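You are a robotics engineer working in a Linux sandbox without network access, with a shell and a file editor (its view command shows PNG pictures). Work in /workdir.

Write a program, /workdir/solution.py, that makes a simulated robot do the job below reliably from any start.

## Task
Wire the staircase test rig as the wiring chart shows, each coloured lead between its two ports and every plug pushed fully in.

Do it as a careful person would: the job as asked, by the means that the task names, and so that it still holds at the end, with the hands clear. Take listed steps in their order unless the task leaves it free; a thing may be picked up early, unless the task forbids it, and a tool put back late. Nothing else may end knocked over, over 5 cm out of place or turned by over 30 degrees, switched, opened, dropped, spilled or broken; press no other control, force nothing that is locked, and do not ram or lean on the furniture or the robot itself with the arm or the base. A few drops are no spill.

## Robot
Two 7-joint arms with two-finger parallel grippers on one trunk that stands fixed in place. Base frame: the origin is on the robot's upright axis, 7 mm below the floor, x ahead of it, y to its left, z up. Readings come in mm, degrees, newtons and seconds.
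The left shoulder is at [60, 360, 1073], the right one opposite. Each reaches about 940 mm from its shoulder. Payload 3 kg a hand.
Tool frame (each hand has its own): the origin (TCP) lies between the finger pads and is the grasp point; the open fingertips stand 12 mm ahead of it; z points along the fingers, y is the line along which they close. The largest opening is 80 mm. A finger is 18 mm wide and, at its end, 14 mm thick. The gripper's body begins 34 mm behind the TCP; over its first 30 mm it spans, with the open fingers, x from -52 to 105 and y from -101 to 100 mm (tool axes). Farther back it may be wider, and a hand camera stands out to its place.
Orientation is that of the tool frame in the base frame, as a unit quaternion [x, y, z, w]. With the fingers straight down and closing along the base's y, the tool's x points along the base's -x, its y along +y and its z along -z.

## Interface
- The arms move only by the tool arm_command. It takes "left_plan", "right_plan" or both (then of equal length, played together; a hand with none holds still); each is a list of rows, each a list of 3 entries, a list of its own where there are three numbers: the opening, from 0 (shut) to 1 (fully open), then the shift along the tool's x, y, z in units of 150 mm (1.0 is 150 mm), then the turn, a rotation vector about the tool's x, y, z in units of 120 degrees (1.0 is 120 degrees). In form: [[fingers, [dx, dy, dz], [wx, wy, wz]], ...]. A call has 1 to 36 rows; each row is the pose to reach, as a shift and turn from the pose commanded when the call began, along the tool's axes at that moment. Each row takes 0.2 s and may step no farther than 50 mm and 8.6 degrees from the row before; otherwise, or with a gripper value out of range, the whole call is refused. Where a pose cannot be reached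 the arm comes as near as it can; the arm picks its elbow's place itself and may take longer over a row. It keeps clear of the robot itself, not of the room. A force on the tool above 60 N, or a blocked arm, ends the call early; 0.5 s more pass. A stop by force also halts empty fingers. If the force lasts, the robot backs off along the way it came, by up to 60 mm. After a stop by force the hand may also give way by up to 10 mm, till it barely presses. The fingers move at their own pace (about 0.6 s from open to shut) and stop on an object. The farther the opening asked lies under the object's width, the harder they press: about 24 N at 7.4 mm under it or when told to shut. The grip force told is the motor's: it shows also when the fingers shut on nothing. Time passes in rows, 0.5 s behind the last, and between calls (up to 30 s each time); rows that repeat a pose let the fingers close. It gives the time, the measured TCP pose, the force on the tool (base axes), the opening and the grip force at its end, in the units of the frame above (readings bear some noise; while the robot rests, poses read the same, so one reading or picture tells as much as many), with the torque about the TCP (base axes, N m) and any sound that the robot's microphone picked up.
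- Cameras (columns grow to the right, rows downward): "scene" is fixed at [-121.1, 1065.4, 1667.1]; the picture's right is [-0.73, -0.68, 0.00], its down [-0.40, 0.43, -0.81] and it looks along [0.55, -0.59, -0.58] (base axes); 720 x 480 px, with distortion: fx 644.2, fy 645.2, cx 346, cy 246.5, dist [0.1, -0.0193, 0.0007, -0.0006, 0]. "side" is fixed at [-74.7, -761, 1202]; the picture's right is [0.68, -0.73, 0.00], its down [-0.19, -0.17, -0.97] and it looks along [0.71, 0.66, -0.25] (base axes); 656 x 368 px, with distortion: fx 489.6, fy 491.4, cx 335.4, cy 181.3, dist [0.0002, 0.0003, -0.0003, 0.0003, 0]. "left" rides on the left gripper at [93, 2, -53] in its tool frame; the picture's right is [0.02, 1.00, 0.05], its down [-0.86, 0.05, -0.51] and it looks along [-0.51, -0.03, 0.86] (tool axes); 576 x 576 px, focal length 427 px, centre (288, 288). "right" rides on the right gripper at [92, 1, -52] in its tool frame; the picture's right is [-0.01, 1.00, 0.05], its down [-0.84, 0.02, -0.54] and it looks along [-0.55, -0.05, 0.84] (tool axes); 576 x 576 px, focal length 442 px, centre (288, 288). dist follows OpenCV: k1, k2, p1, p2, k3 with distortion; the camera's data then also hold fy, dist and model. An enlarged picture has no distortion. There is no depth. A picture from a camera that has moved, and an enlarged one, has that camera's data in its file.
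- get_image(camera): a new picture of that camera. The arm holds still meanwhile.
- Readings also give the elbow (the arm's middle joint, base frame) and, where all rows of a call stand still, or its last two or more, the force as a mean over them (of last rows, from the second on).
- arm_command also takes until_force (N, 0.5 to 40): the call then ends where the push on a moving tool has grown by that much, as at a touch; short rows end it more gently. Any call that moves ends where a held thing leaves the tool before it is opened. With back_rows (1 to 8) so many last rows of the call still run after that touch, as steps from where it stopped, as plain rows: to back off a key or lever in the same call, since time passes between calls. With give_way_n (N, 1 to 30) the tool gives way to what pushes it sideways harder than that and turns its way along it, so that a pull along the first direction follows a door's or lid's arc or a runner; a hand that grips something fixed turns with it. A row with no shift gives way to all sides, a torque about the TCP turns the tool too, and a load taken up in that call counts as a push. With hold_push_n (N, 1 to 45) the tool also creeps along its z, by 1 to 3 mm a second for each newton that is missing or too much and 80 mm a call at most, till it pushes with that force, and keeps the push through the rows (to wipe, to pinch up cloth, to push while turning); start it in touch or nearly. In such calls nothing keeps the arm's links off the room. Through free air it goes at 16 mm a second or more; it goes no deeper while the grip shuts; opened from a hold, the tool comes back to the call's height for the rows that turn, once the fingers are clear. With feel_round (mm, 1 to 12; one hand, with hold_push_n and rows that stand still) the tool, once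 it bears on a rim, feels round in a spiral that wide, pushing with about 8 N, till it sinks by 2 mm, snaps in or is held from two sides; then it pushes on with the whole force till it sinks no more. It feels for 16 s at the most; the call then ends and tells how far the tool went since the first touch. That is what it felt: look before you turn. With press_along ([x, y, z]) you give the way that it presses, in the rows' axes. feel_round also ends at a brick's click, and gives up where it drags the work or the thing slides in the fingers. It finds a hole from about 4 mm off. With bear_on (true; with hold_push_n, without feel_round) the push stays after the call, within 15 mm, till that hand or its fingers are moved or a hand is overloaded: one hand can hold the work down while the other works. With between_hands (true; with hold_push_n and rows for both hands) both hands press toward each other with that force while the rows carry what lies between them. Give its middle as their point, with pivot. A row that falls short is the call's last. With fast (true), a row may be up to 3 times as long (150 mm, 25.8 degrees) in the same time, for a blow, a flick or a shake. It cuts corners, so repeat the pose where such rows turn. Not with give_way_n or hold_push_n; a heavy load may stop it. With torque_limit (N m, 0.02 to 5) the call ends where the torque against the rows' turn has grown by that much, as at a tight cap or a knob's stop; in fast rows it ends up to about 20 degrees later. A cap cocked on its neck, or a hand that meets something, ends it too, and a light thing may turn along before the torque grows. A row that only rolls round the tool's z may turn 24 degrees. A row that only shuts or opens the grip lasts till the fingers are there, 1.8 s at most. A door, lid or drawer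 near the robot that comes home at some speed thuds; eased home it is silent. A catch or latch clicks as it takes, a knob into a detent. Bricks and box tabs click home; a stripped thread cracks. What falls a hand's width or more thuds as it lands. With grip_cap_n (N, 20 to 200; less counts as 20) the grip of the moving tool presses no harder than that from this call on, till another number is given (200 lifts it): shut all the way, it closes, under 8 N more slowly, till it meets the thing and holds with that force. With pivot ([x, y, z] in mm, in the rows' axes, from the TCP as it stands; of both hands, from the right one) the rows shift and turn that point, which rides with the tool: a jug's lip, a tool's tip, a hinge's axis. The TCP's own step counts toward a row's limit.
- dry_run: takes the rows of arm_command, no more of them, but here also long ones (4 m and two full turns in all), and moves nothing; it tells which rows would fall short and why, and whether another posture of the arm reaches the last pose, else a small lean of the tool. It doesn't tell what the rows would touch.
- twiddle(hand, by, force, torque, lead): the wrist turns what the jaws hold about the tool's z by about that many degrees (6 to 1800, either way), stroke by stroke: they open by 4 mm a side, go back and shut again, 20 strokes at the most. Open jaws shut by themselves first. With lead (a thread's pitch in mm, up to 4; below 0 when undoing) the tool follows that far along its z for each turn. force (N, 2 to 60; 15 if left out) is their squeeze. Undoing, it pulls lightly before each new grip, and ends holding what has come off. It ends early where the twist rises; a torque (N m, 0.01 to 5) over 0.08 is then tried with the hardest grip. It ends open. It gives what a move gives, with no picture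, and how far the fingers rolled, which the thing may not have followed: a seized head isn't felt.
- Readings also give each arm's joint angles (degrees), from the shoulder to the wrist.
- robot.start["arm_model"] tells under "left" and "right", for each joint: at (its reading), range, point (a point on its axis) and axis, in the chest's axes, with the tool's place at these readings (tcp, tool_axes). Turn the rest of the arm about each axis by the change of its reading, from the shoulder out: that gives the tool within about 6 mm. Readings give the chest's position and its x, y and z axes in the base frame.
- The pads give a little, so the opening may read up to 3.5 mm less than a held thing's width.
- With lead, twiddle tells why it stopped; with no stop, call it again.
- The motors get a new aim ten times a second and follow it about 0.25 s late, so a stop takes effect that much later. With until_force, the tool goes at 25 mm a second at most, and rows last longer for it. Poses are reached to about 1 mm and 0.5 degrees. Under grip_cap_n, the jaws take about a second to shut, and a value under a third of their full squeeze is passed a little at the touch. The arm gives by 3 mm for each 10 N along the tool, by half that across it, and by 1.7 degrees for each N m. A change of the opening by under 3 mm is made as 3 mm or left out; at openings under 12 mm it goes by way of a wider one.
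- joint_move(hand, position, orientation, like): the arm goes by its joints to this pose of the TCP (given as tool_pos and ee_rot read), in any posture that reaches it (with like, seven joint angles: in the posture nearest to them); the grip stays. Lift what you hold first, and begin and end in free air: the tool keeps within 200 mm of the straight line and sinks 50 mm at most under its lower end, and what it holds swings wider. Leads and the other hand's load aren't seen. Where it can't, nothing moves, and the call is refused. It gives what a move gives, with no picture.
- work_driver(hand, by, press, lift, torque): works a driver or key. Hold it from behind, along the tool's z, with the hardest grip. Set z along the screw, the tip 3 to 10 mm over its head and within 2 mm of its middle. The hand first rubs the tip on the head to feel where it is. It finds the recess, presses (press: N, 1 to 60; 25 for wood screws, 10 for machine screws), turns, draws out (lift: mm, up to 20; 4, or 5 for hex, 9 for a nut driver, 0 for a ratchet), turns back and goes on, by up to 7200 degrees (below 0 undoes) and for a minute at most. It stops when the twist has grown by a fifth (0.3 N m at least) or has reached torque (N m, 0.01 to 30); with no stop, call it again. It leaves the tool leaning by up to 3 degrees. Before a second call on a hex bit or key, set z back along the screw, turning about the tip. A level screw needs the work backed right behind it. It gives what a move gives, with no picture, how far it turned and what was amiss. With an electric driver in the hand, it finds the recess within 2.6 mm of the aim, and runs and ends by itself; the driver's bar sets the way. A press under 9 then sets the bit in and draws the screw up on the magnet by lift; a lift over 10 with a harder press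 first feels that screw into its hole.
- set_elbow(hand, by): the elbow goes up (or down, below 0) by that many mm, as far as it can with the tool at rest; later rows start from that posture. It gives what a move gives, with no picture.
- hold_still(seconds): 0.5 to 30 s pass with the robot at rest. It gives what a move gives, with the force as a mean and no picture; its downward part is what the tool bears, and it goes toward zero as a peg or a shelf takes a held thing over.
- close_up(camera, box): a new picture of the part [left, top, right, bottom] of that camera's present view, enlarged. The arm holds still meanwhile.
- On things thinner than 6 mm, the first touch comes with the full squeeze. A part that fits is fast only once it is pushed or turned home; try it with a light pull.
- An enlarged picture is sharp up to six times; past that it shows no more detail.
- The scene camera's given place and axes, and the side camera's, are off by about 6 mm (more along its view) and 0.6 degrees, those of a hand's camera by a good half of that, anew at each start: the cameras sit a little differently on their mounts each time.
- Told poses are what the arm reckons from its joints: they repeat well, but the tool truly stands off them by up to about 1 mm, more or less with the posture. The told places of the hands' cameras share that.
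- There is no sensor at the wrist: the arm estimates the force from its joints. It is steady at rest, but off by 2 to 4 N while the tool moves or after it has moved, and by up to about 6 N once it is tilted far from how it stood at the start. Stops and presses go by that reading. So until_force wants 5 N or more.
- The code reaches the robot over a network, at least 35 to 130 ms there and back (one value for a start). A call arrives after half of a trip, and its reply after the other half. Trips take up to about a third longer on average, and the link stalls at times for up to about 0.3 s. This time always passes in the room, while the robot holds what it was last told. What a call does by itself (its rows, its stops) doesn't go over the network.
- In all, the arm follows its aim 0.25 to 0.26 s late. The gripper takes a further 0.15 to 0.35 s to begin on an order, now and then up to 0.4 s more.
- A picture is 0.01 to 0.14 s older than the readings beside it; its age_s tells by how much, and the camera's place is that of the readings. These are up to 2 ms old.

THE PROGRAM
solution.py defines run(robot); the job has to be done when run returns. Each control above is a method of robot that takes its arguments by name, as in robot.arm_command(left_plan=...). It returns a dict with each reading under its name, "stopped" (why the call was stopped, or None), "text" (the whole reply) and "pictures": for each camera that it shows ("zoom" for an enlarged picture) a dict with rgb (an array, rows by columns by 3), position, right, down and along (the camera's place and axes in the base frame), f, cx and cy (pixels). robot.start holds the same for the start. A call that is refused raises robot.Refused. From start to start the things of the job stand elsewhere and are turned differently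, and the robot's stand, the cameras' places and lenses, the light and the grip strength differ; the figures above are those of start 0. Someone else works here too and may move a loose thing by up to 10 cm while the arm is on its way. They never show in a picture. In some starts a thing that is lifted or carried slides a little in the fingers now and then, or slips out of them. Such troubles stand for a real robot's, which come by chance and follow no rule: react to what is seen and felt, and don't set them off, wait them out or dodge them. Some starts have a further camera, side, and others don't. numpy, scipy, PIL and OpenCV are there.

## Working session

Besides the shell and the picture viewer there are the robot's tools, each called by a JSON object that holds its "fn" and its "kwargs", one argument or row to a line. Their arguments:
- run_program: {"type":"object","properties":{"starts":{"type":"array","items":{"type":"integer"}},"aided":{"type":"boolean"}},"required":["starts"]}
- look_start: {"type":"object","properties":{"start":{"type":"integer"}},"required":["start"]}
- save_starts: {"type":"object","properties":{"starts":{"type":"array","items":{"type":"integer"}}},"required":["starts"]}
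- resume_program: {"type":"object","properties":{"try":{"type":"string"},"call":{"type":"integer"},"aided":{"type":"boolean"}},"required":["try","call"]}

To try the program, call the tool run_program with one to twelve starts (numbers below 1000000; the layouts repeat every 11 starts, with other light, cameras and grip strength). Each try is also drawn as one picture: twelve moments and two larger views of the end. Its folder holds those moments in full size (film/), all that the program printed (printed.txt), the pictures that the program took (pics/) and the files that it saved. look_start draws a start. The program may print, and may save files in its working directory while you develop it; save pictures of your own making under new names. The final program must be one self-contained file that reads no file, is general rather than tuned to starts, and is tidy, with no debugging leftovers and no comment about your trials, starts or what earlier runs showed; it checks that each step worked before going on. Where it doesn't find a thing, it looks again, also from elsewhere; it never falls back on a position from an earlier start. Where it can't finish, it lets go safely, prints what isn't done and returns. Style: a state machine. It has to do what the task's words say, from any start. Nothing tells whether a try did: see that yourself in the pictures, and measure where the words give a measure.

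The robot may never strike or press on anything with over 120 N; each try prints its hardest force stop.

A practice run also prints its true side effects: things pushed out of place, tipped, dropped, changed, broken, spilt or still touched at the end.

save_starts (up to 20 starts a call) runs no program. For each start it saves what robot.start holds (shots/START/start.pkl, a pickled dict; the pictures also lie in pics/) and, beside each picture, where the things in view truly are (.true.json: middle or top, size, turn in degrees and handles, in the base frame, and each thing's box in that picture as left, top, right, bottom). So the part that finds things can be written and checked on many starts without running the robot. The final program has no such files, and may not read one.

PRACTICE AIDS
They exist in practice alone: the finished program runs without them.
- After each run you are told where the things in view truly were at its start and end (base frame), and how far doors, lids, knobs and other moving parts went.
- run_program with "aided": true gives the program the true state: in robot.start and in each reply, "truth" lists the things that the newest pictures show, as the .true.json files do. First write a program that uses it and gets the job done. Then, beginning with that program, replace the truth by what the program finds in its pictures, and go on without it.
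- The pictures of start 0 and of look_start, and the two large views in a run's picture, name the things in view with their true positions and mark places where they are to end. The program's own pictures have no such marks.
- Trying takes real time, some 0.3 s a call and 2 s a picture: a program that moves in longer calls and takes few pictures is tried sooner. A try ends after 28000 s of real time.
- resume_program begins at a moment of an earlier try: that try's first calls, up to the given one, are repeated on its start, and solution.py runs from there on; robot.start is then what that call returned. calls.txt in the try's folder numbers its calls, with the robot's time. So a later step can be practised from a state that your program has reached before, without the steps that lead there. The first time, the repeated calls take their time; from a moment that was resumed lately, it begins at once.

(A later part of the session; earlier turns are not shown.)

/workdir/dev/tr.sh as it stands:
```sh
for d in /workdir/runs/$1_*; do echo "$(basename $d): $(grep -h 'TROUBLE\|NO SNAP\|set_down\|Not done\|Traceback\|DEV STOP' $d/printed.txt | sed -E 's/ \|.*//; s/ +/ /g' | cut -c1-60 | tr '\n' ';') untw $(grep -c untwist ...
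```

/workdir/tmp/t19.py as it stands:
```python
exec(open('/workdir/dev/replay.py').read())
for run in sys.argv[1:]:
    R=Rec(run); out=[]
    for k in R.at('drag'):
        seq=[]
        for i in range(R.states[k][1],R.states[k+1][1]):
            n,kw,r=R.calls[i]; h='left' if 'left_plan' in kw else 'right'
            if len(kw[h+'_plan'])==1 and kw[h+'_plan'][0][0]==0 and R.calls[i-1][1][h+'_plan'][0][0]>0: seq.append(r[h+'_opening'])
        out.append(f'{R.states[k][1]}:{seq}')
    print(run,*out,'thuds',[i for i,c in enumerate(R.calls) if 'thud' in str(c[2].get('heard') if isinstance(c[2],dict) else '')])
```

{"fn": "run_program", "kwargs": {
  "starts": [70,71,72,73,74,75,76,77,78,79,80,83]
}}

```text
start 70: the program ran to its end; ended at 1056 s after 522 calls; force stops 0; side effects: none; picture: runs/029_start70/film.png
truly, at the start (base frame, mm): brown test lead middle [744.0, 121.0, 739.0]; brown plug middle [851.0, 153.0, 743.0], turned -85.0 degrees; brown plug middle [855.0, 109.0, 743.0], turned -85.0 degrees; black test lead middle [656.0, 345.0, 739.0]; black plug middle [766.0, 366.0, 743.0], turned -90.0 degrees; black plug middle [765.0, 322.0, 743.0], turned -90.0 degrees; yellow test lead middle [738.0, 241.0, 739.0]; yellow plug middle [849.0, 248.0, 743.0], turned -98.0 degrees; yellow plug middle [843.0, 204.0, 743.0], turned -98.0 degrees; red test lead middle [800.0, -494.0, 742.0]; red plug middle [902.0, -449.0, 743.0], turned -82.0 degrees; red plug middle [909.0, -493.0, 743.0], turned -82.0 degrees; blue test lead middle [652.0, -474.0, 739.0]; blue plug middle [762.0, -459.0, 743.0], turned -94.0 degrees; blue plug middle [759.0, -503.0, 743.0], turned -94.0 degrees; right test rig rocker middle [756.0, -218.0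, 815.0], turned to -6.0 degrees (shut -6.0, open 6.0)
truly, at the end (base frame, mm): brown test lead middle [607.0, -46.0, 753.0]; brown plug middle [708.0, -85.0, 765.0], turned -95.0 degrees; brown plug middle [713.0, -34.0, 765.0], turned -95.0 degrees; black test lead middle [644.0, -60.0, 754.0]; black plug middle [720.0, 42.0, 765.0], turned -95.0 degrees; black plug middle [700.0, -175.0, 765.0], turned 63.0 degrees; yellow test lead middle [630.0, -97.0, 757.0]; yellow plug middle [697.0, -213.0, 765.0], turned -96.0 degrees; yellow plug middle [716.0, 4.0, 765.0], turned -95.0 degrees; red test lead middle [590.0, -268.0, 752.0]; red plug middle [689.0, -303.0, 765.0], turned -95.0 degrees; red plug middle [693.0, -251.0, 765.0], turned -95.0 degrees; blue test lead middle [613.0, -225.0, 760.0]; blue plug middle [685.0, -341.0, 765.0], turned -96.0 degrees; blue plug middle [705.0, -123.0, 765.0], turned -95.0 degrees
truly, parts that move: right test rig rocker turns from -6 (shut) to 6 (open) degrees: -6 at the start, -6 to -6 on the way, -6 at the end; left test rig rocker turns from -6 (shut) to 6 (open) degrees: -6 at the start, -6 to -6 on the way, -6 at the end

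start 71: the program ran to its end; ended at 1031 s after 491 calls; force stops 0; side effects: none; picture: runs/029_start71/film.png
truly, at the start (base frame, mm): brown test lead middle [742.0, 97.0, 738.0]; brown plug middle [854.0, 102.0, 742.0], turned -99.0 degrees; brown plug middle [848.0, 59.0, 742.0], turned -99.0 degrees; black test lead middle [741.0, 213.0, 738.0]; black plug middle [849.0, 259.0, 742.0], turned -74.0 degrees; black plug middle [841.0, 237.0, 742.0], turned -64.0 degrees; yellow test lead middle [799.0, 157.0, 738.0]; yellow plug middle [910.0, 169.0, 742.0], turned -91.0 degrees; yellow plug middle [905.0, 124.0, 742.0], turned -100.0 degrees; red test lead middle [780.0, -454.0, 739.0]; red plug middle [890.0, -451.0, 742.0], turned -130.0 degrees; red plug middle [862.0, -485.0, 742.0], turned -130.0 degrees; blue test lead middle [548.0, -678.0, 738.0]; blue plug middle [644.0, -621.0, 742.0], turned -71.0 degrees; blue plug middle [658.0, -662.0, 742.0], turned -71.0 degrees; left test rig rocker middle [760.0, -64.0, 815.0], turned to -6.0 degrees (shut -6.0, open 6.0)
truly, at the end (base frame, mm): brown test lead middle [588.0, -109.0, 748.0]; brown plug middle [687.0, -145.0, 764.0], turned -98.0 degrees; brown plug middle [695.0, -94.0, 764.0], turned -98.0 degrees; black test lead middle [599.0, -112.0, 749.0]; black plug middle [706.0, -17.0, 764.0], turned -98.0 degrees; black plug middle [674.0, -235.0, 764.0], turned -99.0 degrees; yellow test lead middle [603.0, -151.0, 761.0]; yellow plug middle [668.0, -274.0, 764.0], turned -99.0 degrees; yellow plug middle [700.0, -55.0, 764.0], turned -98.0 degrees; red test lead middle [559.0, -319.0, 750.0]; red plug middle [655.0, -364.0, 764.0], turned -99.0 degrees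; red plug middle [663.0, -312.0, 764.0], turned -98.0 degrees; blue test lead middle [590.0, -282.0, 757.0]; blue plug middle [649.0, -402.0, 764.0], turned -99.0 degrees; blue plug middle [681.0, -184.0, 764.0], turned -98.0 degrees; right test rig rocker middle [728.0, -283.0, 815.0], turned to -6.0 degrees (shut -6.0, open 6.0)
truly, parts that move: left test rig rocker turns from -6 (shut) to 6 (open) degrees: -6 at the start, -6 to -6 on the way, -6 at the end; right test rig rocker turns from -6 (shut) to 6 (open) degrees: -6 at the start, -6 to -6 on the way, -6 at the end

start 72: the program ran to its end; ended at 929 s after 449 calls; force stops 0; side effects: none; picture: runs/029_start72/film.png
truly, at the start (base frame, mm): brown test lead middle [647.0, 180.0, 734.0]; brown plug middle [729.0, 255.0, 737.0], turned -59.0 degrees; brown plug middle [752.0, 217.0, 737.0], turned -59.0 degrees; black test lead middle [624.0, 446.0, 734.0]; black plug middle [734.0, 456.0, 737.0], turned -96.0 degrees; black plug middle [729.0, 412.0, 737.0], turned -96.0 degrees; yellow test lead middle [762.0, 284.0, 734.0]; yellow plug middle [856.0, 320.0, 737.0], turned -64.0 degrees; yellow plug middle [875.0, 280.0, 737.0], turned -64.0 degrees; red test lead middle [663.0, -282.0, 734.0]; red plug middle [762.0, -331.0, 737.0], turned -128.0 degrees; red plug middle [735.0, -365.0, 737.0], turned -128.0 degrees; blue test lead middle [779.0, -437.0, 734.0]; blue plug middle [888.0, -460.0, 737.0], turned -113.0 degrees; blue plug middle [870.0, -500.0, 737.0], turned -113.0 degrees; right test rig rocker middle [774.0, -132.0, 807.0], turned to -6.0 degrees (shut -6.0, open 6.0)
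truly, at the end (base frame, mm): brown test lead middle [613.0, 21.0, 745.0]; brown plug middle [716.0, -8.0, 759.0], turned -90.0 degrees; brown plug middle [716.0, 42.0, 759.0], turned -90.0 degrees; black test lead middle [641.0, 11.0, 747.0]; black plug middle [716.0, -95.0, 759.0], turned -90.0 degrees; black plug middle [716.0, 116.0, 759.0], turned -89.0 degrees; yellow test lead middle [645.0, -29.0, 753.0]; yellow plug middle [716.0, -132.0, 759.0], turned -90.0 degrees; yellow plug middle [716.0, 79.0, 759.0], turned -89.0 degrees; red test lead middle [618.0, -175.0, 743.0]; red plug middle [716.0, -220.0, 759.0], turned -90.0 degrees; red plug middle [716.0, -170.0, 759.0], turned -90.0 degrees; blue test lead middle [632.0, -153.0, 759.0]; blue plug middle [716.0, -257.0, 759.0], turned -90.0 degrees; blue plug middle [716.0, -45.0, 759.0], turned -90.0 degrees
truly, parts that move: right test rig rocker turns from -6 (shut) to 6 (open) degrees: -6 at the start, -6 to -6 on the way, -6 at the end; left test rig rocker turns from -6 (shut) to 6 (open) degrees: -6 at the start, -6 to -6 on the way, -6 at the end

start 73: the program ran to its end; ended at 965 s after 455 calls; force stops 0; side effects: none; picture: runs/029_start73/film.png
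truly, at the start (base frame, mm): brown test lead middle [642.0, 171.0, 737.0]; brown plug middle [750.0, 200.0, 741.0], turned -86.0 degrees; brown plug middle [753.0, 157.0, 741.0], turned -86.0 degrees; black test lead middle [625.0, 399.0, 737.0]; black plug middle [737.0, 407.0, 741.0], turned -97.0 degrees; black plug middle [732.0, 363.0, 741.0], turned -97.0 degrees; yellow test lead middle [626.0, 248.0, 737.0]; yellow plug middle [733.0, 280.0, 741.0], turned -85.0 degrees; yellow plug middle [737.0, 236.0, 741.0], turned -85.0 degrees; red test lead middle [786.0, -370.0, 737.0]; red plug middle [880.0, -304.0, 741.0], turned -81.0 degrees; red plug middle [887.0, -348.0, 741.0], turned -81.0 degrees; blue test lead middle [682.0, -523.0, 737.0]; blue plug middle [794.0, -531.0, 741.0], turned -105.0 degrees; blue plug middle [782.0, -573.0, 741.0], turned -105.0 degrees; left test rig rocker middle [764.0, 43.0, 815.0], turned to -6.0 degrees (shut -6.0, open 6.0)
truly, at the end (base frame, mm): brown test lead middle [597.0, -22.0, 752.0]; brown plug middle [701.0, -49.0, 764.0], turned -90.0 degrees; brown plug middle [702.0, 5.0, 764.0], turned -91.0 degrees; black test lead middle [632.0, -28.0, 753.0]; black plug middle [700.0, -141.0, 764.0], turned -91.0 degrees; black plug middle [703.0, 83.0, 764.0], turned -90.0 degrees; yellow test lead middle [621.0, -65.0, 755.0]; yellow plug middle [699.0, -180.0, 764.0], turned -91.0 degrees; yellow plug middle [702.0, 44.0, 764.0], turned -91.0 degrees; red test lead middle [597.0, -247.0, 751.0]; red plug middle [698.0, -272.0, 764.0], turned -91.0 degrees; red plug middle [699.0, -219.0, 764.0], turned -91.0 degrees; blue test lead middle [621.0, -199.0, 757.0]; blue plug middle [697.0, -311.0, 764.0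], turned -91.0 degrees; blue plug middle [700.0, -88.0, 764.0], turned -91.0 degrees
truly, parts that move: left test rig rocker turns from -6 (shut) to 6 (open) degrees: -6 at the start, -6 to -6 on the way, -6 at the end; right test rig rocker turns from -6 (shut) to 6 (open) degrees: -6 at the start, -6 to -6 on the way, -6 at the end

start 74: the program ran to its end; ended at 915 s after 446 calls; force stops 0; side effects: none; picture: runs/029_start74/film.png
truly, at the start (base frame, mm): brown test lead middle [797.0, 155.0, 736.0]; brown plug middle [904.0, 176.0, 739.0], turned -85.0 degrees; brown plug middle [907.0, 132.0, 739.0], turned -85.0 degrees; black test lead middle [817.0, 218.0, 736.0]; black plug middle [918.0, 262.0, 739.0], turned -78.0 degrees; black plug middle [928.0, 219.0, 739.0], turned -78.0 degrees; yellow test lead middle [703.0, 285.0, 736.0]; yellow plug middle [808.0, 319.0, 739.0], turned -83.0 degrees; yellow plug middle [813.0, 276.0, 739.0], turned -83.0 degrees; red test lead middle [778.0, -448.0, 736.0]; red plug middle [855.0, -369.0, 739.0], turned -57.0 degrees; red plug middle [881.0, -406.0, 739.0], turned -55.0 degrees; blue test lead middle [705.0, -494.0, 747.0]; blue plug middle [806.0, -530.0, 739.0], turned 152.0 degrees; blue plug middle [780.0, -574.0, 739.0], turned -64.0 degrees; left test rig rocker middle [767.0, 43.0, 809.0], turned to -6.0 degrees (shut -6.0, open 6.0)
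truly, at the end (base frame, mm): brown test lead middle [605.0, -17.0, 757.0]; brown plug middle [708.0, 9.0, 761.0], turned -92.0 degrees; brown plug middle [705.0, -41.0, 761.0], turned 87.0 degrees; black test lead middle [620.0, -17.0, 754.0]; black plug middle [702.0, -128.0, 761.0], turned -93.0 degrees; black plug middle [711.0, 82.0, 761.0], turned -92.0 degrees; yellow test lead middle [629.0, -55.0, 750.0]; yellow plug middle [700.0, -164.0, 761.0], turned -93.0 degrees; yellow plug middle [709.0, 45.0, 761.0], turned -92.0 degrees; red test lead middle [596.0, -234.0, 748.0]; red plug middle [696.0, -251.0, 761.0], turned -93.0 degrees; red plug middle [698.0, -202.0, 761.0], turned -93.0 degrees; blue test lead middle [630.0, -178.0, 753.0]; blue plug middle [695.0, -288.0, 761.0], turned -77.0 degrees; blue plug middle [704.0, -78.0, 761.0], turned -93.0 degrees
truly, parts that move: left test rig rocker turns from -6 (shut) to 6 (open) degrees: -6 at the start, -6 to -6 on the way, -6 at the end; right test rig rocker turns from -6 (shut) to 6 (open) degrees: -6 at the start, -6 to -6 on the way, -6 at the end

start 75: the program ran to its end; ended at 1013 s after 513 calls; force stops 0; side effects: none; picture: runs/029_start75/film.png
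truly, at the start (base frame, mm): brown test lead middle [819.0, 203.0, 738.0]; brown plug middle [927.0, 181.0, 741.0], turned -113.0 degrees; brown plug middle [913.0, 140.0, 741.0], turned -113.0 degrees; black test lead middle [810.0, 396.0, 738.0]; black plug middle [921.0, 393.0, 741.0], turned -103.0 degrees; black plug middle [912.0, 351.0, 741.0], turned -103.0 degrees; yellow test lead middle [788.0, 239.0, 739.0]; yellow plug middle [879.0, 300.0, 741.0], turned -72.0 degrees; yellow plug middle [901.0, 253.0, 741.0], turned -70.0 degrees; red test lead middle [687.0, -384.0, 738.0]; red plug middle [797.0, -371.0, 741.0], turned -95.0 degrees; red plug middle [793.0, -415.0, 741.0], turned -95.0 degrees; blue test lead middle [757.0, -567.0, 738.0]; blue plug middle [850.0, -506.0, 741.0], turned -68.0 degrees; blue plug middle [866.0, -546.0, 741.0], turned -68.0 degrees; right test rig rocker middle [807.0, -161.0, 813.0], turned to -6.0 degrees (shut -6.0, open 6.0)
truly, at the end (base frame, mm): brown test lead middle [643.0, -14.0, 749.0]; brown plug middle [746.0, -34.0, 763.0], turned -89.0 degrees; brown plug middle [745.0, 17.0, 763.0], turned -89.0 degrees; black test lead middle [664.0, -15.0, 762.0]; black plug middle [747.0, -123.0, 763.0], turned -89.0 degrees; black plug middle [744.0, 93.0, 763.0], turned -89.0 degrees; yellow test lead middle [666.0, -54.0, 757.0]; yellow plug middle [748.0, -161.0, 763.0], turned -90.0 degrees; yellow plug middle [745.0, 55.0, 763.0], turned -89.0 degrees; red test lead middle [651.0, -205.0, 748.0]; red plug middle [749.0, -251.0, 763.0], turned -89.0 degrees; red plug middle [749.0, -199.0, 763.0], turned -89.0 degrees; blue test lead middle [664.0, -183.0, 764.0]; blue plug middle [750.0, -288.0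, 763.0], turned -90.0 degrees; blue plug middle [746.0, -72.0, 763.0], turned -89.0 degrees
truly, parts that move: right test rig rocker turns from -6 (shut) to 6 (open) degrees: -6 at the start, -6 to -6 on the way, -6 at the end; left test rig rocker turns from -6 (shut) to 6 (open) degrees: -6 at the start, -6 to -6 on the way, -6 at the end

start 76: the program ran to its end; ended at 841 s after 406 calls; force stops 0; side effects: none; picture: runs/029_start76/film.png
truly, at the start (base frame, mm): brown test lead middle [728.0, 293.0, 739.0]; brown plug middle [839.0, 289.0, 743.0], turned -103.0 degrees; brown plug middle [829.0, 246.0, 743.0], turned -103.0 degrees; black test lead middle [668.0, 507.0, 739.0]; black plug middle [777.0, 531.0, 743.0], turned -89.0 degrees; black plug middle [778.0, 487.0, 743.0], turned -89.0 degrees; yellow test lead middle [594.0, 364.0, 739.0]; yellow plug middle [698.0, 402.0, 743.0], turned -81.0 degrees; yellow plug middle [705.0, 358.0, 743.0], turned -81.0 degrees; red test lead middle [754.0, -283.0, 739.0]; red plug middle [865.0, -283.0, 743.0], turned -102.0 degrees; red plug middle [856.0, -326.0, 743.0], turned -102.0 degrees; blue test lead middle [647.0, -455.0, 739.0]; blue plug middle [746.0, -404.0, 743.0], turned -74.0 degrees; blue plug middle [758.0, -446.0, 743.0], turned -74.0 degrees; right test rig rocker middle [775.0, -72.0, 815.0], turned to -6.0 degrees (shut -6.0, open 6.0)
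truly, at the end (base frame, mm): brown test lead middle [597.0, 77.0, 752.0]; brown plug middle [703.0, 51.0, 765.0], turned -85.0 degrees; brown plug middle [698.0, 102.0, 765.0], turned -84.0 degrees; black test lead middle [622.0, 63.0, 758.0]; black plug middle [711.0, -39.0, 765.0], turned -85.0 degrees; black plug middle [691.0, 179.0, 766.0], turned -84.0 degrees; yellow test lead middle [630.0, 25.0, 757.0]; yellow plug middle [715.0, -77.0, 765.0], turned -85.0 degrees; yellow plug middle [694.0, 140.0, 765.0], turned -84.0 degrees; red test lead middle [618.0, -151.0, 752.0]; red plug middle [723.0, -167.0, 765.0], turned -85.0 degrees; red plug middle [719.0, -116.0, 765.0], turned -85.0 degrees; blue test lead middle [640.0, -104.0, 759.0]; blue plug middle [727.0, -205.0, 765.0], turned -85.0 degrees; blue plug middle [706.0, 12.0, 765.0], turned -84.0 degrees
truly, parts that move: right test rig rocker turns from -6 (shut) to 6 (open) degrees: -6 at the start, -6 to -6 on the way, -6 at the end; left test rig rocker turns from -6 (shut) to 6 (open) degrees: -6 at the start, -6 to -6 on the way, -6 at the end

start 77: the program ran to its end; ended at 864 s after 421 calls; force stops 0; side effects: none; picture: runs/029_start77/film.png
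truly, at the start (base frame, mm): brown test lead middle [561.0, 393.0, 750.0]; brown plug middle [673.0, 399.0, 754.0], turned -98.0 degrees; brown plug middle [667.0, 356.0, 754.0], turned -98.0 degrees; black test lead middle [612.0, 614.0, 750.0]; black plug middle [721.0, 587.0, 754.0], turned -115.0 degrees; black plug middle [702.0, 547.0, 754.0], turned -115.0 degrees; yellow test lead middle [769.0, 366.0, 750.0]; yellow plug middle [866.0, 413.0, 754.0], turned -68.0 degrees; yellow plug middle [883.0, 372.0, 754.0], turned -68.0 degrees; red test lead middle [716.0, -240.0, 750.0]; red plug middle [816.0, -191.0, 754.0], turned -76.0 degrees; red plug middle [827.0, -234.0, 754.0], turned -76.0 degrees; blue test lead middle [745.0, -308.0, 750.0]; blue plug middle [856.0, -296.0, 754.0], turned -95.0 degrees; blue plug middle [853.0, -340.0, 754.0], turned -95.0 degrees; right test rig rocker middle [787.0, 34.0, 826.0], turned to -6.0 degrees (shut -6.0, open 6.0)
truly, at the end (base frame, mm): brown test lead middle [601.0, 129.0, 772.0]; brown plug middle [699.0, 146.0, 776.0], turned -77.0 degrees; brown plug middle [688.0, 197.0, 776.0], turned -77.0 degrees; black test lead middle [625.0, 149.0, 768.0]; black plug middle [720.0, 58.0, 776.0], turned -77.0 degrees; black plug middle [670.0, 272.0, 776.0], turned -76.0 degrees; yellow test lead middle [619.0, 112.0, 778.0]; yellow plug middle [728.0, 20.0, 776.0], turned -78.0 degrees; yellow plug middle [679.0, 235.0, 776.0], turned -76.0 degrees; red test lead middle [643.0, -68.0, 763.0]; red plug middle [748.0, -68.0, 776.0], turned -77.0 degrees; red plug middle [737.0, -17.0, 776.0], turned -77.0 degrees; blue test lead middle [659.0, -15.0, 770.0]; blue plug middle [757.0, -106.0, 776.0],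 turned -78.0 degrees; blue plug middle [708.0, 109.0, 776.0], turned -77.0 degrees; left test rig rocker middle [738.0, 248.0, 826.0], turned to -6.0 degrees (shut -6.0, open 6.0)
truly, parts that move: right test rig rocker turns from -6 (shut) to 6 (open) degrees: -6 at the start, -6 to -6 on the way, -6 at the end; left test rig rocker turns from -6 (shut) to 6 (open) degrees: -6 at the start, -6 to -6 on the way, -6 at the end

start 78: the program ran to its end; ended at 974 s after 485 calls; force stops 0; side effects: none; picture: runs/029_start78/film.png
truly, at the start (base frame, mm): brown test lead middle [769.0, 257.0, 749.0]; brown plug middle [862.0, 198.0, 751.0], turned -132.0 degrees; brown plug middle [846.0, 178.0, 751.0], turned -127.0 degrees; black test lead middle [665.0, 402.0, 747.0]; black plug middle [777.0, 409.0, 751.0], turned -98.0 degrees; black plug middle [771.0, 365.0, 751.0], turned -98.0 degrees; yellow test lead middle [776.0, 277.0, 749.0]; yellow plug middle [883.0, 302.0, 751.0], turned -87.0 degrees; yellow plug middle [883.0, 283.0, 751.0], turned -76.0 degrees; red test lead middle [822.0, -350.0, 747.0]; red plug middle [933.0, -334.0, 751.0], turned -117.0 degrees; red plug middle [913.0, -374.0, 751.0], turned -117.0 degrees; blue test lead middle [819.0, -434.0, 747.0]; blue plug middle [930.0, -433.0, 751.0], turned -101.0 degrees; blue plug middle [922.0, -476.0, 751.0], turned -101.0 degrees; left test rig rocker middle [798.0, 56.0, 823.0], turned to -6.0 degrees (shut -6.0, open 6.0)
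truly, at the end (base frame, mm): brown test lead middle [632.0, -2.0, 761.0]; brown plug middle [735.0, -32.0, 773.0], turned -92.0 degrees; brown plug middle [737.0, 20.0, 773.0], turned -92.0 degrees; black test lead middle [664.0, -10.0, 762.0]; black plug middle [732.0, -122.0, 773.0], turned -92.0 degrees; black plug middle [739.0, 96.0, 773.0], turned -91.0 degrees; yellow test lead middle [652.0, -45.0, 760.0]; yellow plug middle [738.0, 58.0, 773.0], turned -91.0 degrees; yellow plug middle [731.0, -160.0, 773.0], turned -92.0 degrees; red test lead middle [628.0, -210.0, 757.0]; red plug middle [728.0, -250.0, 773.0], turned -92.0 degrees; red plug middle [730.0, -199.0, 773.0], turned -92.0 degrees; blue test lead middle [646.0, -177.0, 773.0]; blue plug middle [727.0, -289.0, 773.0], turned -92.0 degrees; blue plug middle [734.0, -70.0, 773.0], turned -92.0 degrees
truly, parts that move: left test rig rocker turns from -6 (shut) to 6 (open) degrees: -6 at the start, -6 to -6 on the way, -6 at the end; right test rig rocker turns from -6 (shut) to 6 (open) degrees: -6 at the start, -6 to -6 on the way, -6 at the end

start 79: the program ran to its end; ended at 1575 s after 782 calls; force stops 3, the hardest at 100 N; side effects: sr yellow a on the floor; sr yellow b on the floor; picture: runs/029_start79/film.png
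truly, at the start (base frame, mm): brown test lead middle [666.0, 187.0, 742.0]; brown plug middle [764.0, 132.0, 746.0], turned -130.0 degrees; brown plug middle [735.0, 99.0, 746.0], turned -130.0 degrees; black test lead middle [707.0, 366.0, 742.0]; black plug middle [815.0, 337.0, 746.0], turned -116.0 degrees; black plug middle [795.0, 298.0, 746.0], turned -116.0 degrees; yellow test lead middle [803.0, 214.0, 742.0]; yellow plug middle [911.0, 185.0, 746.0], turned -117.0 degrees; yellow plug middle [891.0, 145.0, 746.0], turned -117.0 degrees; red test lead middle [777.0, -513.0, 748.0]; red plug middle [875.0, -464.0, 746.0], turned -75.0 degrees; red plug middle [887.0, -507.0, 746.0], turned -75.0 degrees; blue test lead middle [701.0, -462.0, 742.0]; blue plug middle [797.0, -519.0, 746.0], turned -132.0 degrees; blue plug middle [768.0, -552.0, 746.0], turned -132.0 degrees; right test rig rocker middle [751.0, -230.0, 819.0], turned to -6.0 degrees (shut -6.0, open 6.0)
truly, at the end (base frame, mm): brown test lead middle [616.0, -58.0, 767.0]; brown plug middle [713.0, -43.0, 768.0], turned -98.0 degrees; brown plug middle [707.0, -94.0, 768.0], turned 78.0 degrees; black test lead middle [649.0, -69.0, 759.0]; black plug middle [696.0, -184.0, 768.0], turned -97.0 degrees; black plug middle [722.0, 34.0, 768.0], turned -97.0 degrees; yellow test lead middle [347.0, 508.0, 4.0]; yellow plug middle [356.0, 452.0, 9.0], turned -37.0 degrees; yellow plug middle [234.0, 572.0, 6.0], turned 174.0 degrees; red test lead middle [599.0, -254.0, 764.0]; red plug middle [681.0, -313.0, 768.0], turned -97.0 degrees; red plug middle [687.0, -261.0, 768.0], turned -97.0 degrees; blue test lead middle [601.0, -232.0, 760.0]; blue plug middle [676.0, -351.0, 768.0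], turned -97.0 degrees; blue plug middle [702.0, -133.0, 768.0], turned -97.0 degrees
truly, parts that move: right test rig rocker turns from -6 (shut) to 6 (open) degrees: -6 at the start, -6 to -6 on the way, -6 at the end; left test rig rocker turns from -6 (shut) to 6 (open) degrees: -6 at the start, -6 to -6 on the way, -6 at the end

start 80: the program ran to its end; ended at 922 s after 441 calls; force stops 0; side effects: none; picture: runs/029_start80/film.png
truly, at the start (base frame, mm): brown test lead middle [706.0, 162.0, 742.0]; brown plug middle [791.0, 233.0, 746.0], turned -61.0 degrees; brown plug middle [812.0, 195.0, 746.0], turned -62.0 degrees; black test lead middle [627.0, 449.0, 742.0]; black plug middle [731.0, 408.0, 746.0], turned -123.0 degrees; black plug middle [707.0, 372.0, 746.0], turned -123.0 degrees; yellow test lead middle [793.0, 256.0, 742.0]; yellow plug middle [882.0, 292.0, 746.0], turned -57.0 degrees; yellow plug middle [906.0, 255.0, 746.0], turned -57.0 degrees; red test lead middle [660.0, -390.0, 742.0]; red plug middle [759.0, -340.0, 746.0], turned -75.0 degrees; red plug middle [770.0, -383.0, 746.0], turned -75.0 degrees; blue test lead middle [782.0, -401.0, 742.0]; blue plug middle [893.0, -391.0, 746.0], turned -124.0 degrees; blue plug middle [869.0, -428.0, 746.0], turned -124.0 degrees; right test rig rocker middle [763.0, -142.0, 817.0], turned to -6.0 degrees (shut -6.0, open 6.0)
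truly, at the end (base frame, mm): brown test lead middle [611.0, -7.0, 763.0]; brown plug middle [705.0, -15.0, 768.0], turned -90.0 degrees; brown plug middle [705.0, 36.0, 768.0], turned -90.0 degrees; black test lead middle [631.0, 5.0, 759.0]; black plug middle [705.0, -103.0, 768.0], turned -91.0 degrees; black plug middle [705.0, 111.0, 768.0], turned -90.0 degrees; yellow test lead middle [620.0, -34.0, 771.0]; yellow plug middle [705.0, -141.0, 768.0], turned -90.0 degrees; yellow plug middle [705.0, 74.0, 768.0], turned -90.0 degrees; red test lead middle [603.0, -208.0, 754.0]; red plug middle [704.0, -230.0, 768.0], turned -90.0 degrees; red plug middle [704.0, -179.0, 768.0], turned -90.0 degrees; blue test lead middle [630.0, -157.0, 766.0]; blue plug middle [704.0, -268.0, 768.0], turned -90.0 degrees; blue plug middle [705.0, -53.0, 768.0], turned -90.0 degrees
truly, parts that move: right test rig rocker turns from -6 (shut) to 6 (open) degrees: -6 at the start, -6 to -6 on the way, -6 at the end; left test rig rocker turns from -6 (shut) to 6 (open) degrees: -6 at the start, -6 to -6 on the way, -6 at the end

start 83: the program ran to its end; ended at 908 s after 442 calls; force stops 0; side effects: none; picture: runs/029_start83/film.png
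truly, at the start (base frame, mm): brown test lead middle [647.0, 180.0, 734.0]; brown plug middle [729.0, 255.0, 737.0], turned -59.0 degrees; brown plug middle [752.0, 217.0, 737.0], turned -59.0 degrees; black test lead middle [624.0, 446.0, 734.0]; black plug middle [734.0, 456.0, 737.0], turned -96.0 degrees; black plug middle [729.0, 412.0, 737.0], turned -96.0 degrees; yellow test lead middle [762.0, 284.0, 734.0]; yellow plug middle [856.0, 320.0, 737.0], turned -64.0 degrees; yellow plug middle [875.0, 280.0, 737.0], turned -64.0 degrees; red test lead middle [663.0, -282.0, 734.0]; red plug middle [762.0, -331.0, 737.0], turned -128.0 degrees; red plug middle [735.0, -365.0, 737.0], turned -128.0 degrees; blue test lead middle [779.0, -437.0, 734.0]; blue plug middle [888.0, -460.0, 737.0], turned -113.0 degrees; blue plug middle [870.0, -500.0, 737.0], turned -113.0 degrees; left test rig rocker middle [774.0, 79.0, 807.0], turned to -6.0 degrees (shut -6.0, open 6.0)
truly, at the end (base frame, mm): brown test lead middle [620.0, -8.0, 754.0]; brown plug middle [716.0, -8.0, 759.0], turned -90.0 degrees; brown plug middle [716.0, 42.0, 759.0], turned -90.0 degrees; black test lead middle [645.0, 10.0, 751.0]; black plug middle [716.0, -95.0, 759.0], turned -90.0 degrees; black plug middle [716.0, 116.0, 759.0], turned -89.0 degrees; yellow test lead middle [630.0, -26.0, 759.0]; yellow plug middle [716.0, -132.0, 759.0], turned -91.0 degrees; yellow plug middle [716.0, 79.0, 759.0], turned -89.0 degrees; red test lead middle [619.0, -172.0, 743.0]; red plug middle [716.0, -219.0, 759.0], turned -90.0 degrees; red plug middle [716.0, -170.0, 759.0], turned -90.0 degrees; blue test lead middle [632.0, -151.0, 759.0]; blue plug middle [716.0, -257.0, 759.0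], turned -91.0 degrees; blue plug middle [716.0, -45.0, 758.0], turned -90.0 degrees
truly, parts that move: left test rig rocker turns from -6 (shut) to 6 (open) degrees: -6 at the start, -6 to -6 on the way, -6 at the end; right test rig rocker turns from -6 (shut) to 6 (open) degrees: -6 at the start, -6 to -6 on the way, -6 at the end
```

```bash
cd /workdir && bash dev/tr.sh 029; python3 tmp/t19.py $(ls runs | grep ^029)
```

```text
029_start70:  TROUBLE touch_down: the hand met something, or lost what it; untw 2
029_start71:  untw 15
029_start72:  untw 0
029_start73:  TROUBLE grip: the fingers closed to 0.0 mm; untw 0
029_start74:  untw 1
029_start75:  untw 3
029_start76:  untw 1
029_start77:  untw 2
029_start78:  untw 1
029_start79:  TROUBLE carry: the hand met something, or lost what it held; TROUBLE touch_down: a finger came down on something; TROUBLE touch_down: a finger came down on something; TROUBLE drag: the hand met something, or lost what it held; TROUBLE recover: the left hand did not get where it was sen; TROUBLE recover: the left hand did not get where it was sen; TROUBLE choose: no loose plug is in view and within reach; TROUBLE choose: no loose plug is in view and within reach; TROUBLE choose: no loose plug is in view and within reach; TROUBLE choose: no loose plug is in view and within reach; TROUBLE choose: no loose plug is in view and within reach;DEV STOP; untw 26
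029_start80:  untw 1
029_start83:  untw 1
029_start70 85:[0.0] 170:[0.0] 225:[0.0] 310:[0.0] 332:[0.0] thuds []
029_start71 55:[0.0] 159:[0.0] 240:[0.0] 291:[0.0] 412:[0.0] thuds []
029_start72 120:[0.0] 235:[0.0] 288:[0.0] 370:[0.0] thuds []
029_start73 159:[0.0] 212:[0.0] 376:[0.0] thuds []
029_start74 84:[0.0] 138:[0.0] 220:[0.0] 368:[0.0] thuds []
029_start75 54:[0.0] 108:[0.0] 163:[0.0] 245:[0.0] 297:[0.0] 350:[0.0] 433:[0.0] thuds []
029_start76 180:[0.0] 328:[0.0] thuds []
029_start77 116:[0.0] 200:[0.0] 346:[0.0] thuds []
029_start78 85:[0.0] 138:[0.0] 190:[0.0] 243:[0.0] 326:[0.0] 407:[0.0] thuds []
029_start79 83:[0.0] 137:[0.0] 191:[2.2, 1.4, 1.4, 1.4] 223:[0.0] 245:[0.0] 330:[0.0] 385:[0.0] 437:[0.0] 635:[] thuds [670]
029_start80 115:[0.0] 196:[0.0] 279:[0.0] 363:[0.0] thuds []
029_start83 117:[0.0] 230:[0.0] 283:[0.0] 364:[0.0] thuds []
```

```bash
cd /workdir && python3 dev/log.py 029_start79 | head -120
```

```text
== 029_start79 ; 45G black pL [18 468] [-25] P0t19 release@64 ; 75G black cL [-61 393] [35 0] o18 -> [-142 248] 73; 95G black pR [-136 277] [71] P5t18 release@117 ; 128 brown cL [-160 364] [-126 0] o18 -> [-225 540] -150G brown cL [-163 362] [-122 0] o18 -> [-225 540] -147; 149G brown pL [-98 415] [-61] P2t17 release@168  untwist r -122 -42; 179 brown cL [-99 174] [33 25] o21 -> [-89 393] 33; 181G brown cR [-158 88] [21 0] o18 -> [-120 -47] 21; 215G brown cR [-109 16] [29 25] o18 -> [-80 345] 29; 236 yellow cL [-22 410] [61 0] o18 -> [-105 450] 59G yellow cL [-22 412] [60 0] o18 -> [-105 450] 59; 257G brown pR [-119 185] [-67] aim@267 P3t17 release@281 ; 292G yellow pL [39 356] [-27] P1t18 release@312 ; 322G yellow pL [-11 366] [29 0] -> [-87 319] 47; 342G yellow pR [-90 313] [45] TROUBLE carry: the hand met something, or lost what it held |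 r35 force; 369 yellow cL [-173 154] [-22 0] o18 -> [-70 328] -22; 374 yellow cL [-94 203] [-61 25] o18 -> [-78 370] -61; 376G blue cR [-38 -261] [49 25] o18 -> [-225 -360] 84; 397 blue cR [-94 -334] [-5 0] o11 -> [-123 -296] 28; 399G red cR [-64 -373] [-84 0] -> [-225 -510] -71 TROUBLE touch_down: a finger came down on something | r4 force; 413 blue cR [-94 -334] [-5 0] o13 -> [-123 -296] 28; 415G red cR [-60 -374] [98 0] -> [-225 -510] 109 TROUBLE touch_down: a finger came down on something | r4 force; 429G red cR [-56 -374] [-72 0] o23 -> [-225 -510] -61; 449G red pR [-89 -395] [25] P8t18 release@468 ; 479 red pR [-104 -382] [-71] untwist r -63 -46; 486G red pR [-104 -383] [-71] P7t18 release@506 ; 517G blue NUDGE R [-42 -356] [5 0] o0 -> [-34 -392] 5; 530G blue NUDGE R [-40 -362] [5 0] o0 -> [-32 -398] 5; 543G blue NUDGE R [-39 -369] [1 0] o0 -> [-34 -405] 1; 556G blue pR [-47 -332] [-5] o19 P9t17 release@576 ; 587G blue pR [-47 -358] [-37] P4t18 release@607  untwist r -55 -43 untwist r -57 -46 untwist r -62 -46; 627G yellow cL [-101 173] [-60 25] o18 -> [-80 384] -60 TROUBLE drag: the hand met something, or lost what it held | r24 force TROUBLE recover: the left hand did not get where it was sent | r4 the force on the tool passed its limit at 100 N (the readings are from after the sto TROUBLE recover: the left hand did not get where it was sent | r3 the force on the tool passed its limit at 94 N (the readings are from after the stop untwist r -55 -43 untwist r -57 -45 TROUBLE choose: no loose plug is in view and within reach | None untwist r -62 -44 untwist r -56 -42 untwist r -56 -45 untwist r -61 -45 TROUBLE choose: no loose plug is in view and within reach | None untwist l 55 36 untwist r -56 -43 untwist r -57 -45 TROUBLE choose: no loose plug is in view and within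 reach | None untwist r -61 -45 untwist r -55 -43 untwist r -57 -45 untwist r -61 -45 untwist l 124 40 untwist l 59 42 TROUBLE choose: no loose plug is in view and within reach | None untwist l 120 46 untwist l 119 -21 untwist r -56 -42 untwist r -57 -45 TROUBLE choose: no loose plug is in view and within reach | None DEV STOP real 1830
```

```bash
cd /workdir && sed -n 1,400p runs/029_start79/printed.txt | awk 'NR>=1' | grep -n "" | sed -n 45,130p | cut -d: -f2-; cat dev/pics.py; cat dev/maps.py; cat tmp/t9.py
```

```text
[158 323s] aim 
[163 328s] insert port 2 tilt 17.9 place [-15.3   0.   13.8]
[166 334s] push depth 8.5 off [ 1.1 -0. ]
[168 338s] release 
[174 348s] check_seat 
[174 348s] survey 
   untwist r -122 -42
[179 356s] choose 
[179 356s] approach brown cord left [-99. 174.] [33. 25.] op 21 -> [-89. 393.] 33
[181 360s] survey 
[181 360s] choose 
[181 360s] approach brown cord right [-156.   89.] [18.  0.] op 18 -> [-120.  -47.] 18
[185 374s] touch_down brown cord right [-158.   88.] [21.  0.] op 18 -> [-120.  -47.] 21
[189 383s] grip 
[191 385s] drag 
[211 430s] survey 
[215 434s] choose 
[215 434s] approach brown cord right [-102.   21.] [27. 25.] op 18 -> [-81. 352.] 27
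[217 439s] touch_down brown cord right [-109.   16.] [29. 25.] op 18 -> [-80. 345.] 29
[221 448s] grip 
[223 450s] drag 
[232 480s] survey 
[236 486s] choose 
[236 486s] approach yellow cord left [-22. 410.] [61.  0.] op 18 -> [-105.  450.] 59
   untwist r -64 -48
[239 493s] touch_down yellow cord left [-22. 412.] [60.  0.] op 18 -> [-105.  450.] 59
[243 502s] grip 
[245 504s] drag 
[253 521s] survey 
[257 527s] choose 
[257 527s] approach brown plug right [-117.  185.] [-67.  18.] op 26
[260 535s] touch_down brown plug right [-119.  185.] [-67.  18.] op 26
[264 544s] grip 
[266 546s] carry 
[267 553s] aim 
[272 559s] aim 
[276 562s] insert port 3 tilt 17.1 place [-16.9   0.   13.6]
[279 569s] push depth 8.2 off [0.7 1. ]
[281 572s] release 
[287 582s] check_seat 
[287 582s] survey 
[292 591s] choose 
[292 591s] approach yellow plug left [ 40. 356.] [-29.  18.] op 26
[295 597s] touch_down yellow plug left [ 39. 356.] [-27.  18.] op 26
[299 606s] grip 
[301 608s] carry 
[302 621s] aim 
[307 627s] insert port 1 tilt 18.1 place [-16.4  -0.   13.5]
[310 634s] push depth 8.0 off [0.7 0.2]
[312 637s] release 
[317 647s] check_seat 
[317 647s] survey 
[322 655s] choose 
[322 655s] approach yellow plug left [-12. 364.] [29.  0.] op 26 -> [-87. 319.] 47
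[324 658s] touch_down yellow plug left [-11. 366.] [29.  0.] op 26 -> [-87. 319.] 47
[328 667s] grip 
[330 669s] drag 
[338 686s] survey 
[342 691s] choose 
[342 691s] approach yellow plug right [-88. 313.] [45. 18.] op 26
[345 699s] touch_down yellow plug right [-90. 313.] [45. 18.] op 26
[349 708s] grip 
[351 710s] carry 
  TROUBLE carry: the hand met something, or lost what it held | stopped in row 35 (right hand): the force on the tool changed by as much as was asked; the commanded pose now lies on the row's line, as far along as the tool got
[352 723s] recover 
[365 754s] survey 
[369 761s] choose 
[369 761s] approach yellow cord left [-173.  154.] [-22.   0.] op 18 -> [-70. 328.] -22
[372 768s] survey 
[372 768s] choose 
[372 768s] survey 
[374 770s] choose 
[374 770s] approach yellow cord left [-94. 203.] [-61.  25.] op 18 -> [-78. 370.] -61
[376 774s] survey 
[376 774s] choose 
[376 774s] approach blue cord right [ -35. -259.] [43. 25.] op 18 -> [-225. -360.] 79
[379 782s] touch_down blue cord right [ -38. -261.] [49. 25.] op 18 -> [-225. -360.] 84
[383 791s] grip 
[385 793s] drag 
[393 815s] survey 
[397 823s] choose 
[397 823s] approach blue cord right [ -94. -334.] [-5.  0.] op 11 -> [-123. -296.] 28
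[399 827s] survey 
[399 827s] choose 
[399 827s] approach red cord right [ -54. -368.] [-88.   0.] op 26 -> [-195. -510.] -72
[401 832s] touch_down red cord right [ -64. -373.] [-84.   0.] op 26 -> [-225. -510.] -71
exec(open('/workdir/dev/replay.py').read())
# usage: pics.py cols width run:lo:hi ...
ims=[];lab=[]
for a in sys.argv[3:]:
    run,lo,hi=a.split(':'); R=Rec(run)
    for i in R.pics(int(lo),int(hi)): ims.append(R.img(i)); lab.append(f'{run} {i}')
tile(ims,int(sys.argv[1]),int(sys.argv[2]),labels=lab)
exec(open('/workdir/dev/replay.py').read())
# usage: maps.py cols run:lo:hi ... : the map and the plan at each approach
ims=[];lab=[]
for a in sys.argv[2:]:
    run,lo,hi,*name=a.split(':'); R=Rec(run)
    for k in R.at(name[0] if name else 'approach'):
        if not int(lo)<=R.states[k][1]<int(hi): continue
        M=R.machine(k); im=draw_map(M.map); j=M.job
        if not name: draw_job(im,M.map,j); c=int(np.clip(M.map.index(j.pose.origin)[1],240,1400)); im=im[20:420,c-240:c+240]
        ims.append(im); lab.append(f'{run[4:]} {R.states[k][1]}')
tile(ims,int(sys.argv[1]),1920//int(sys.argv[1]) if int(sys.argv[1])>1 else 1200,labels=lab)
exec(open('/workdir/dev/replay.py').read())
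for a in sys.argv[1:]:
    run,lo,hi=a.split(':'); R=Rec(run); M=R.machine(max(k for k,s in enumerate(R.states) if s[1]<=max(int(lo),35)))
    for i in range(int(lo),min(int(hi),len(R.calls))):
        n,kw,r=R.calls[i]
        if n not in('arm_command','joint_move','set_elbow'): continue
        h='left' if 'left_plan' in kw or kw.get('hand')=='left' else 'right'
        if isinstance(r,str): print(i,r[:200]); continue
        A=M.arms[h]; A.readings.update(r); extra=r['text'].split('chest axes')[-1].split('\n',1)[-1][:160] if not r['stopped'] else r['stopped'][8:70]
        print(i,h[0],(M.rig.to_local(A.pose.origin)+[0,0,29]).round().astype(int).tolist(),A.pose.angles.round().astype(int).tolist(),'F',A.force.round().astype(int).tolist(),A.opening,np.round(r[h+'_joint angles']).astype(int).tolist(),extra if not extra.startswith(': [[') else '')
```

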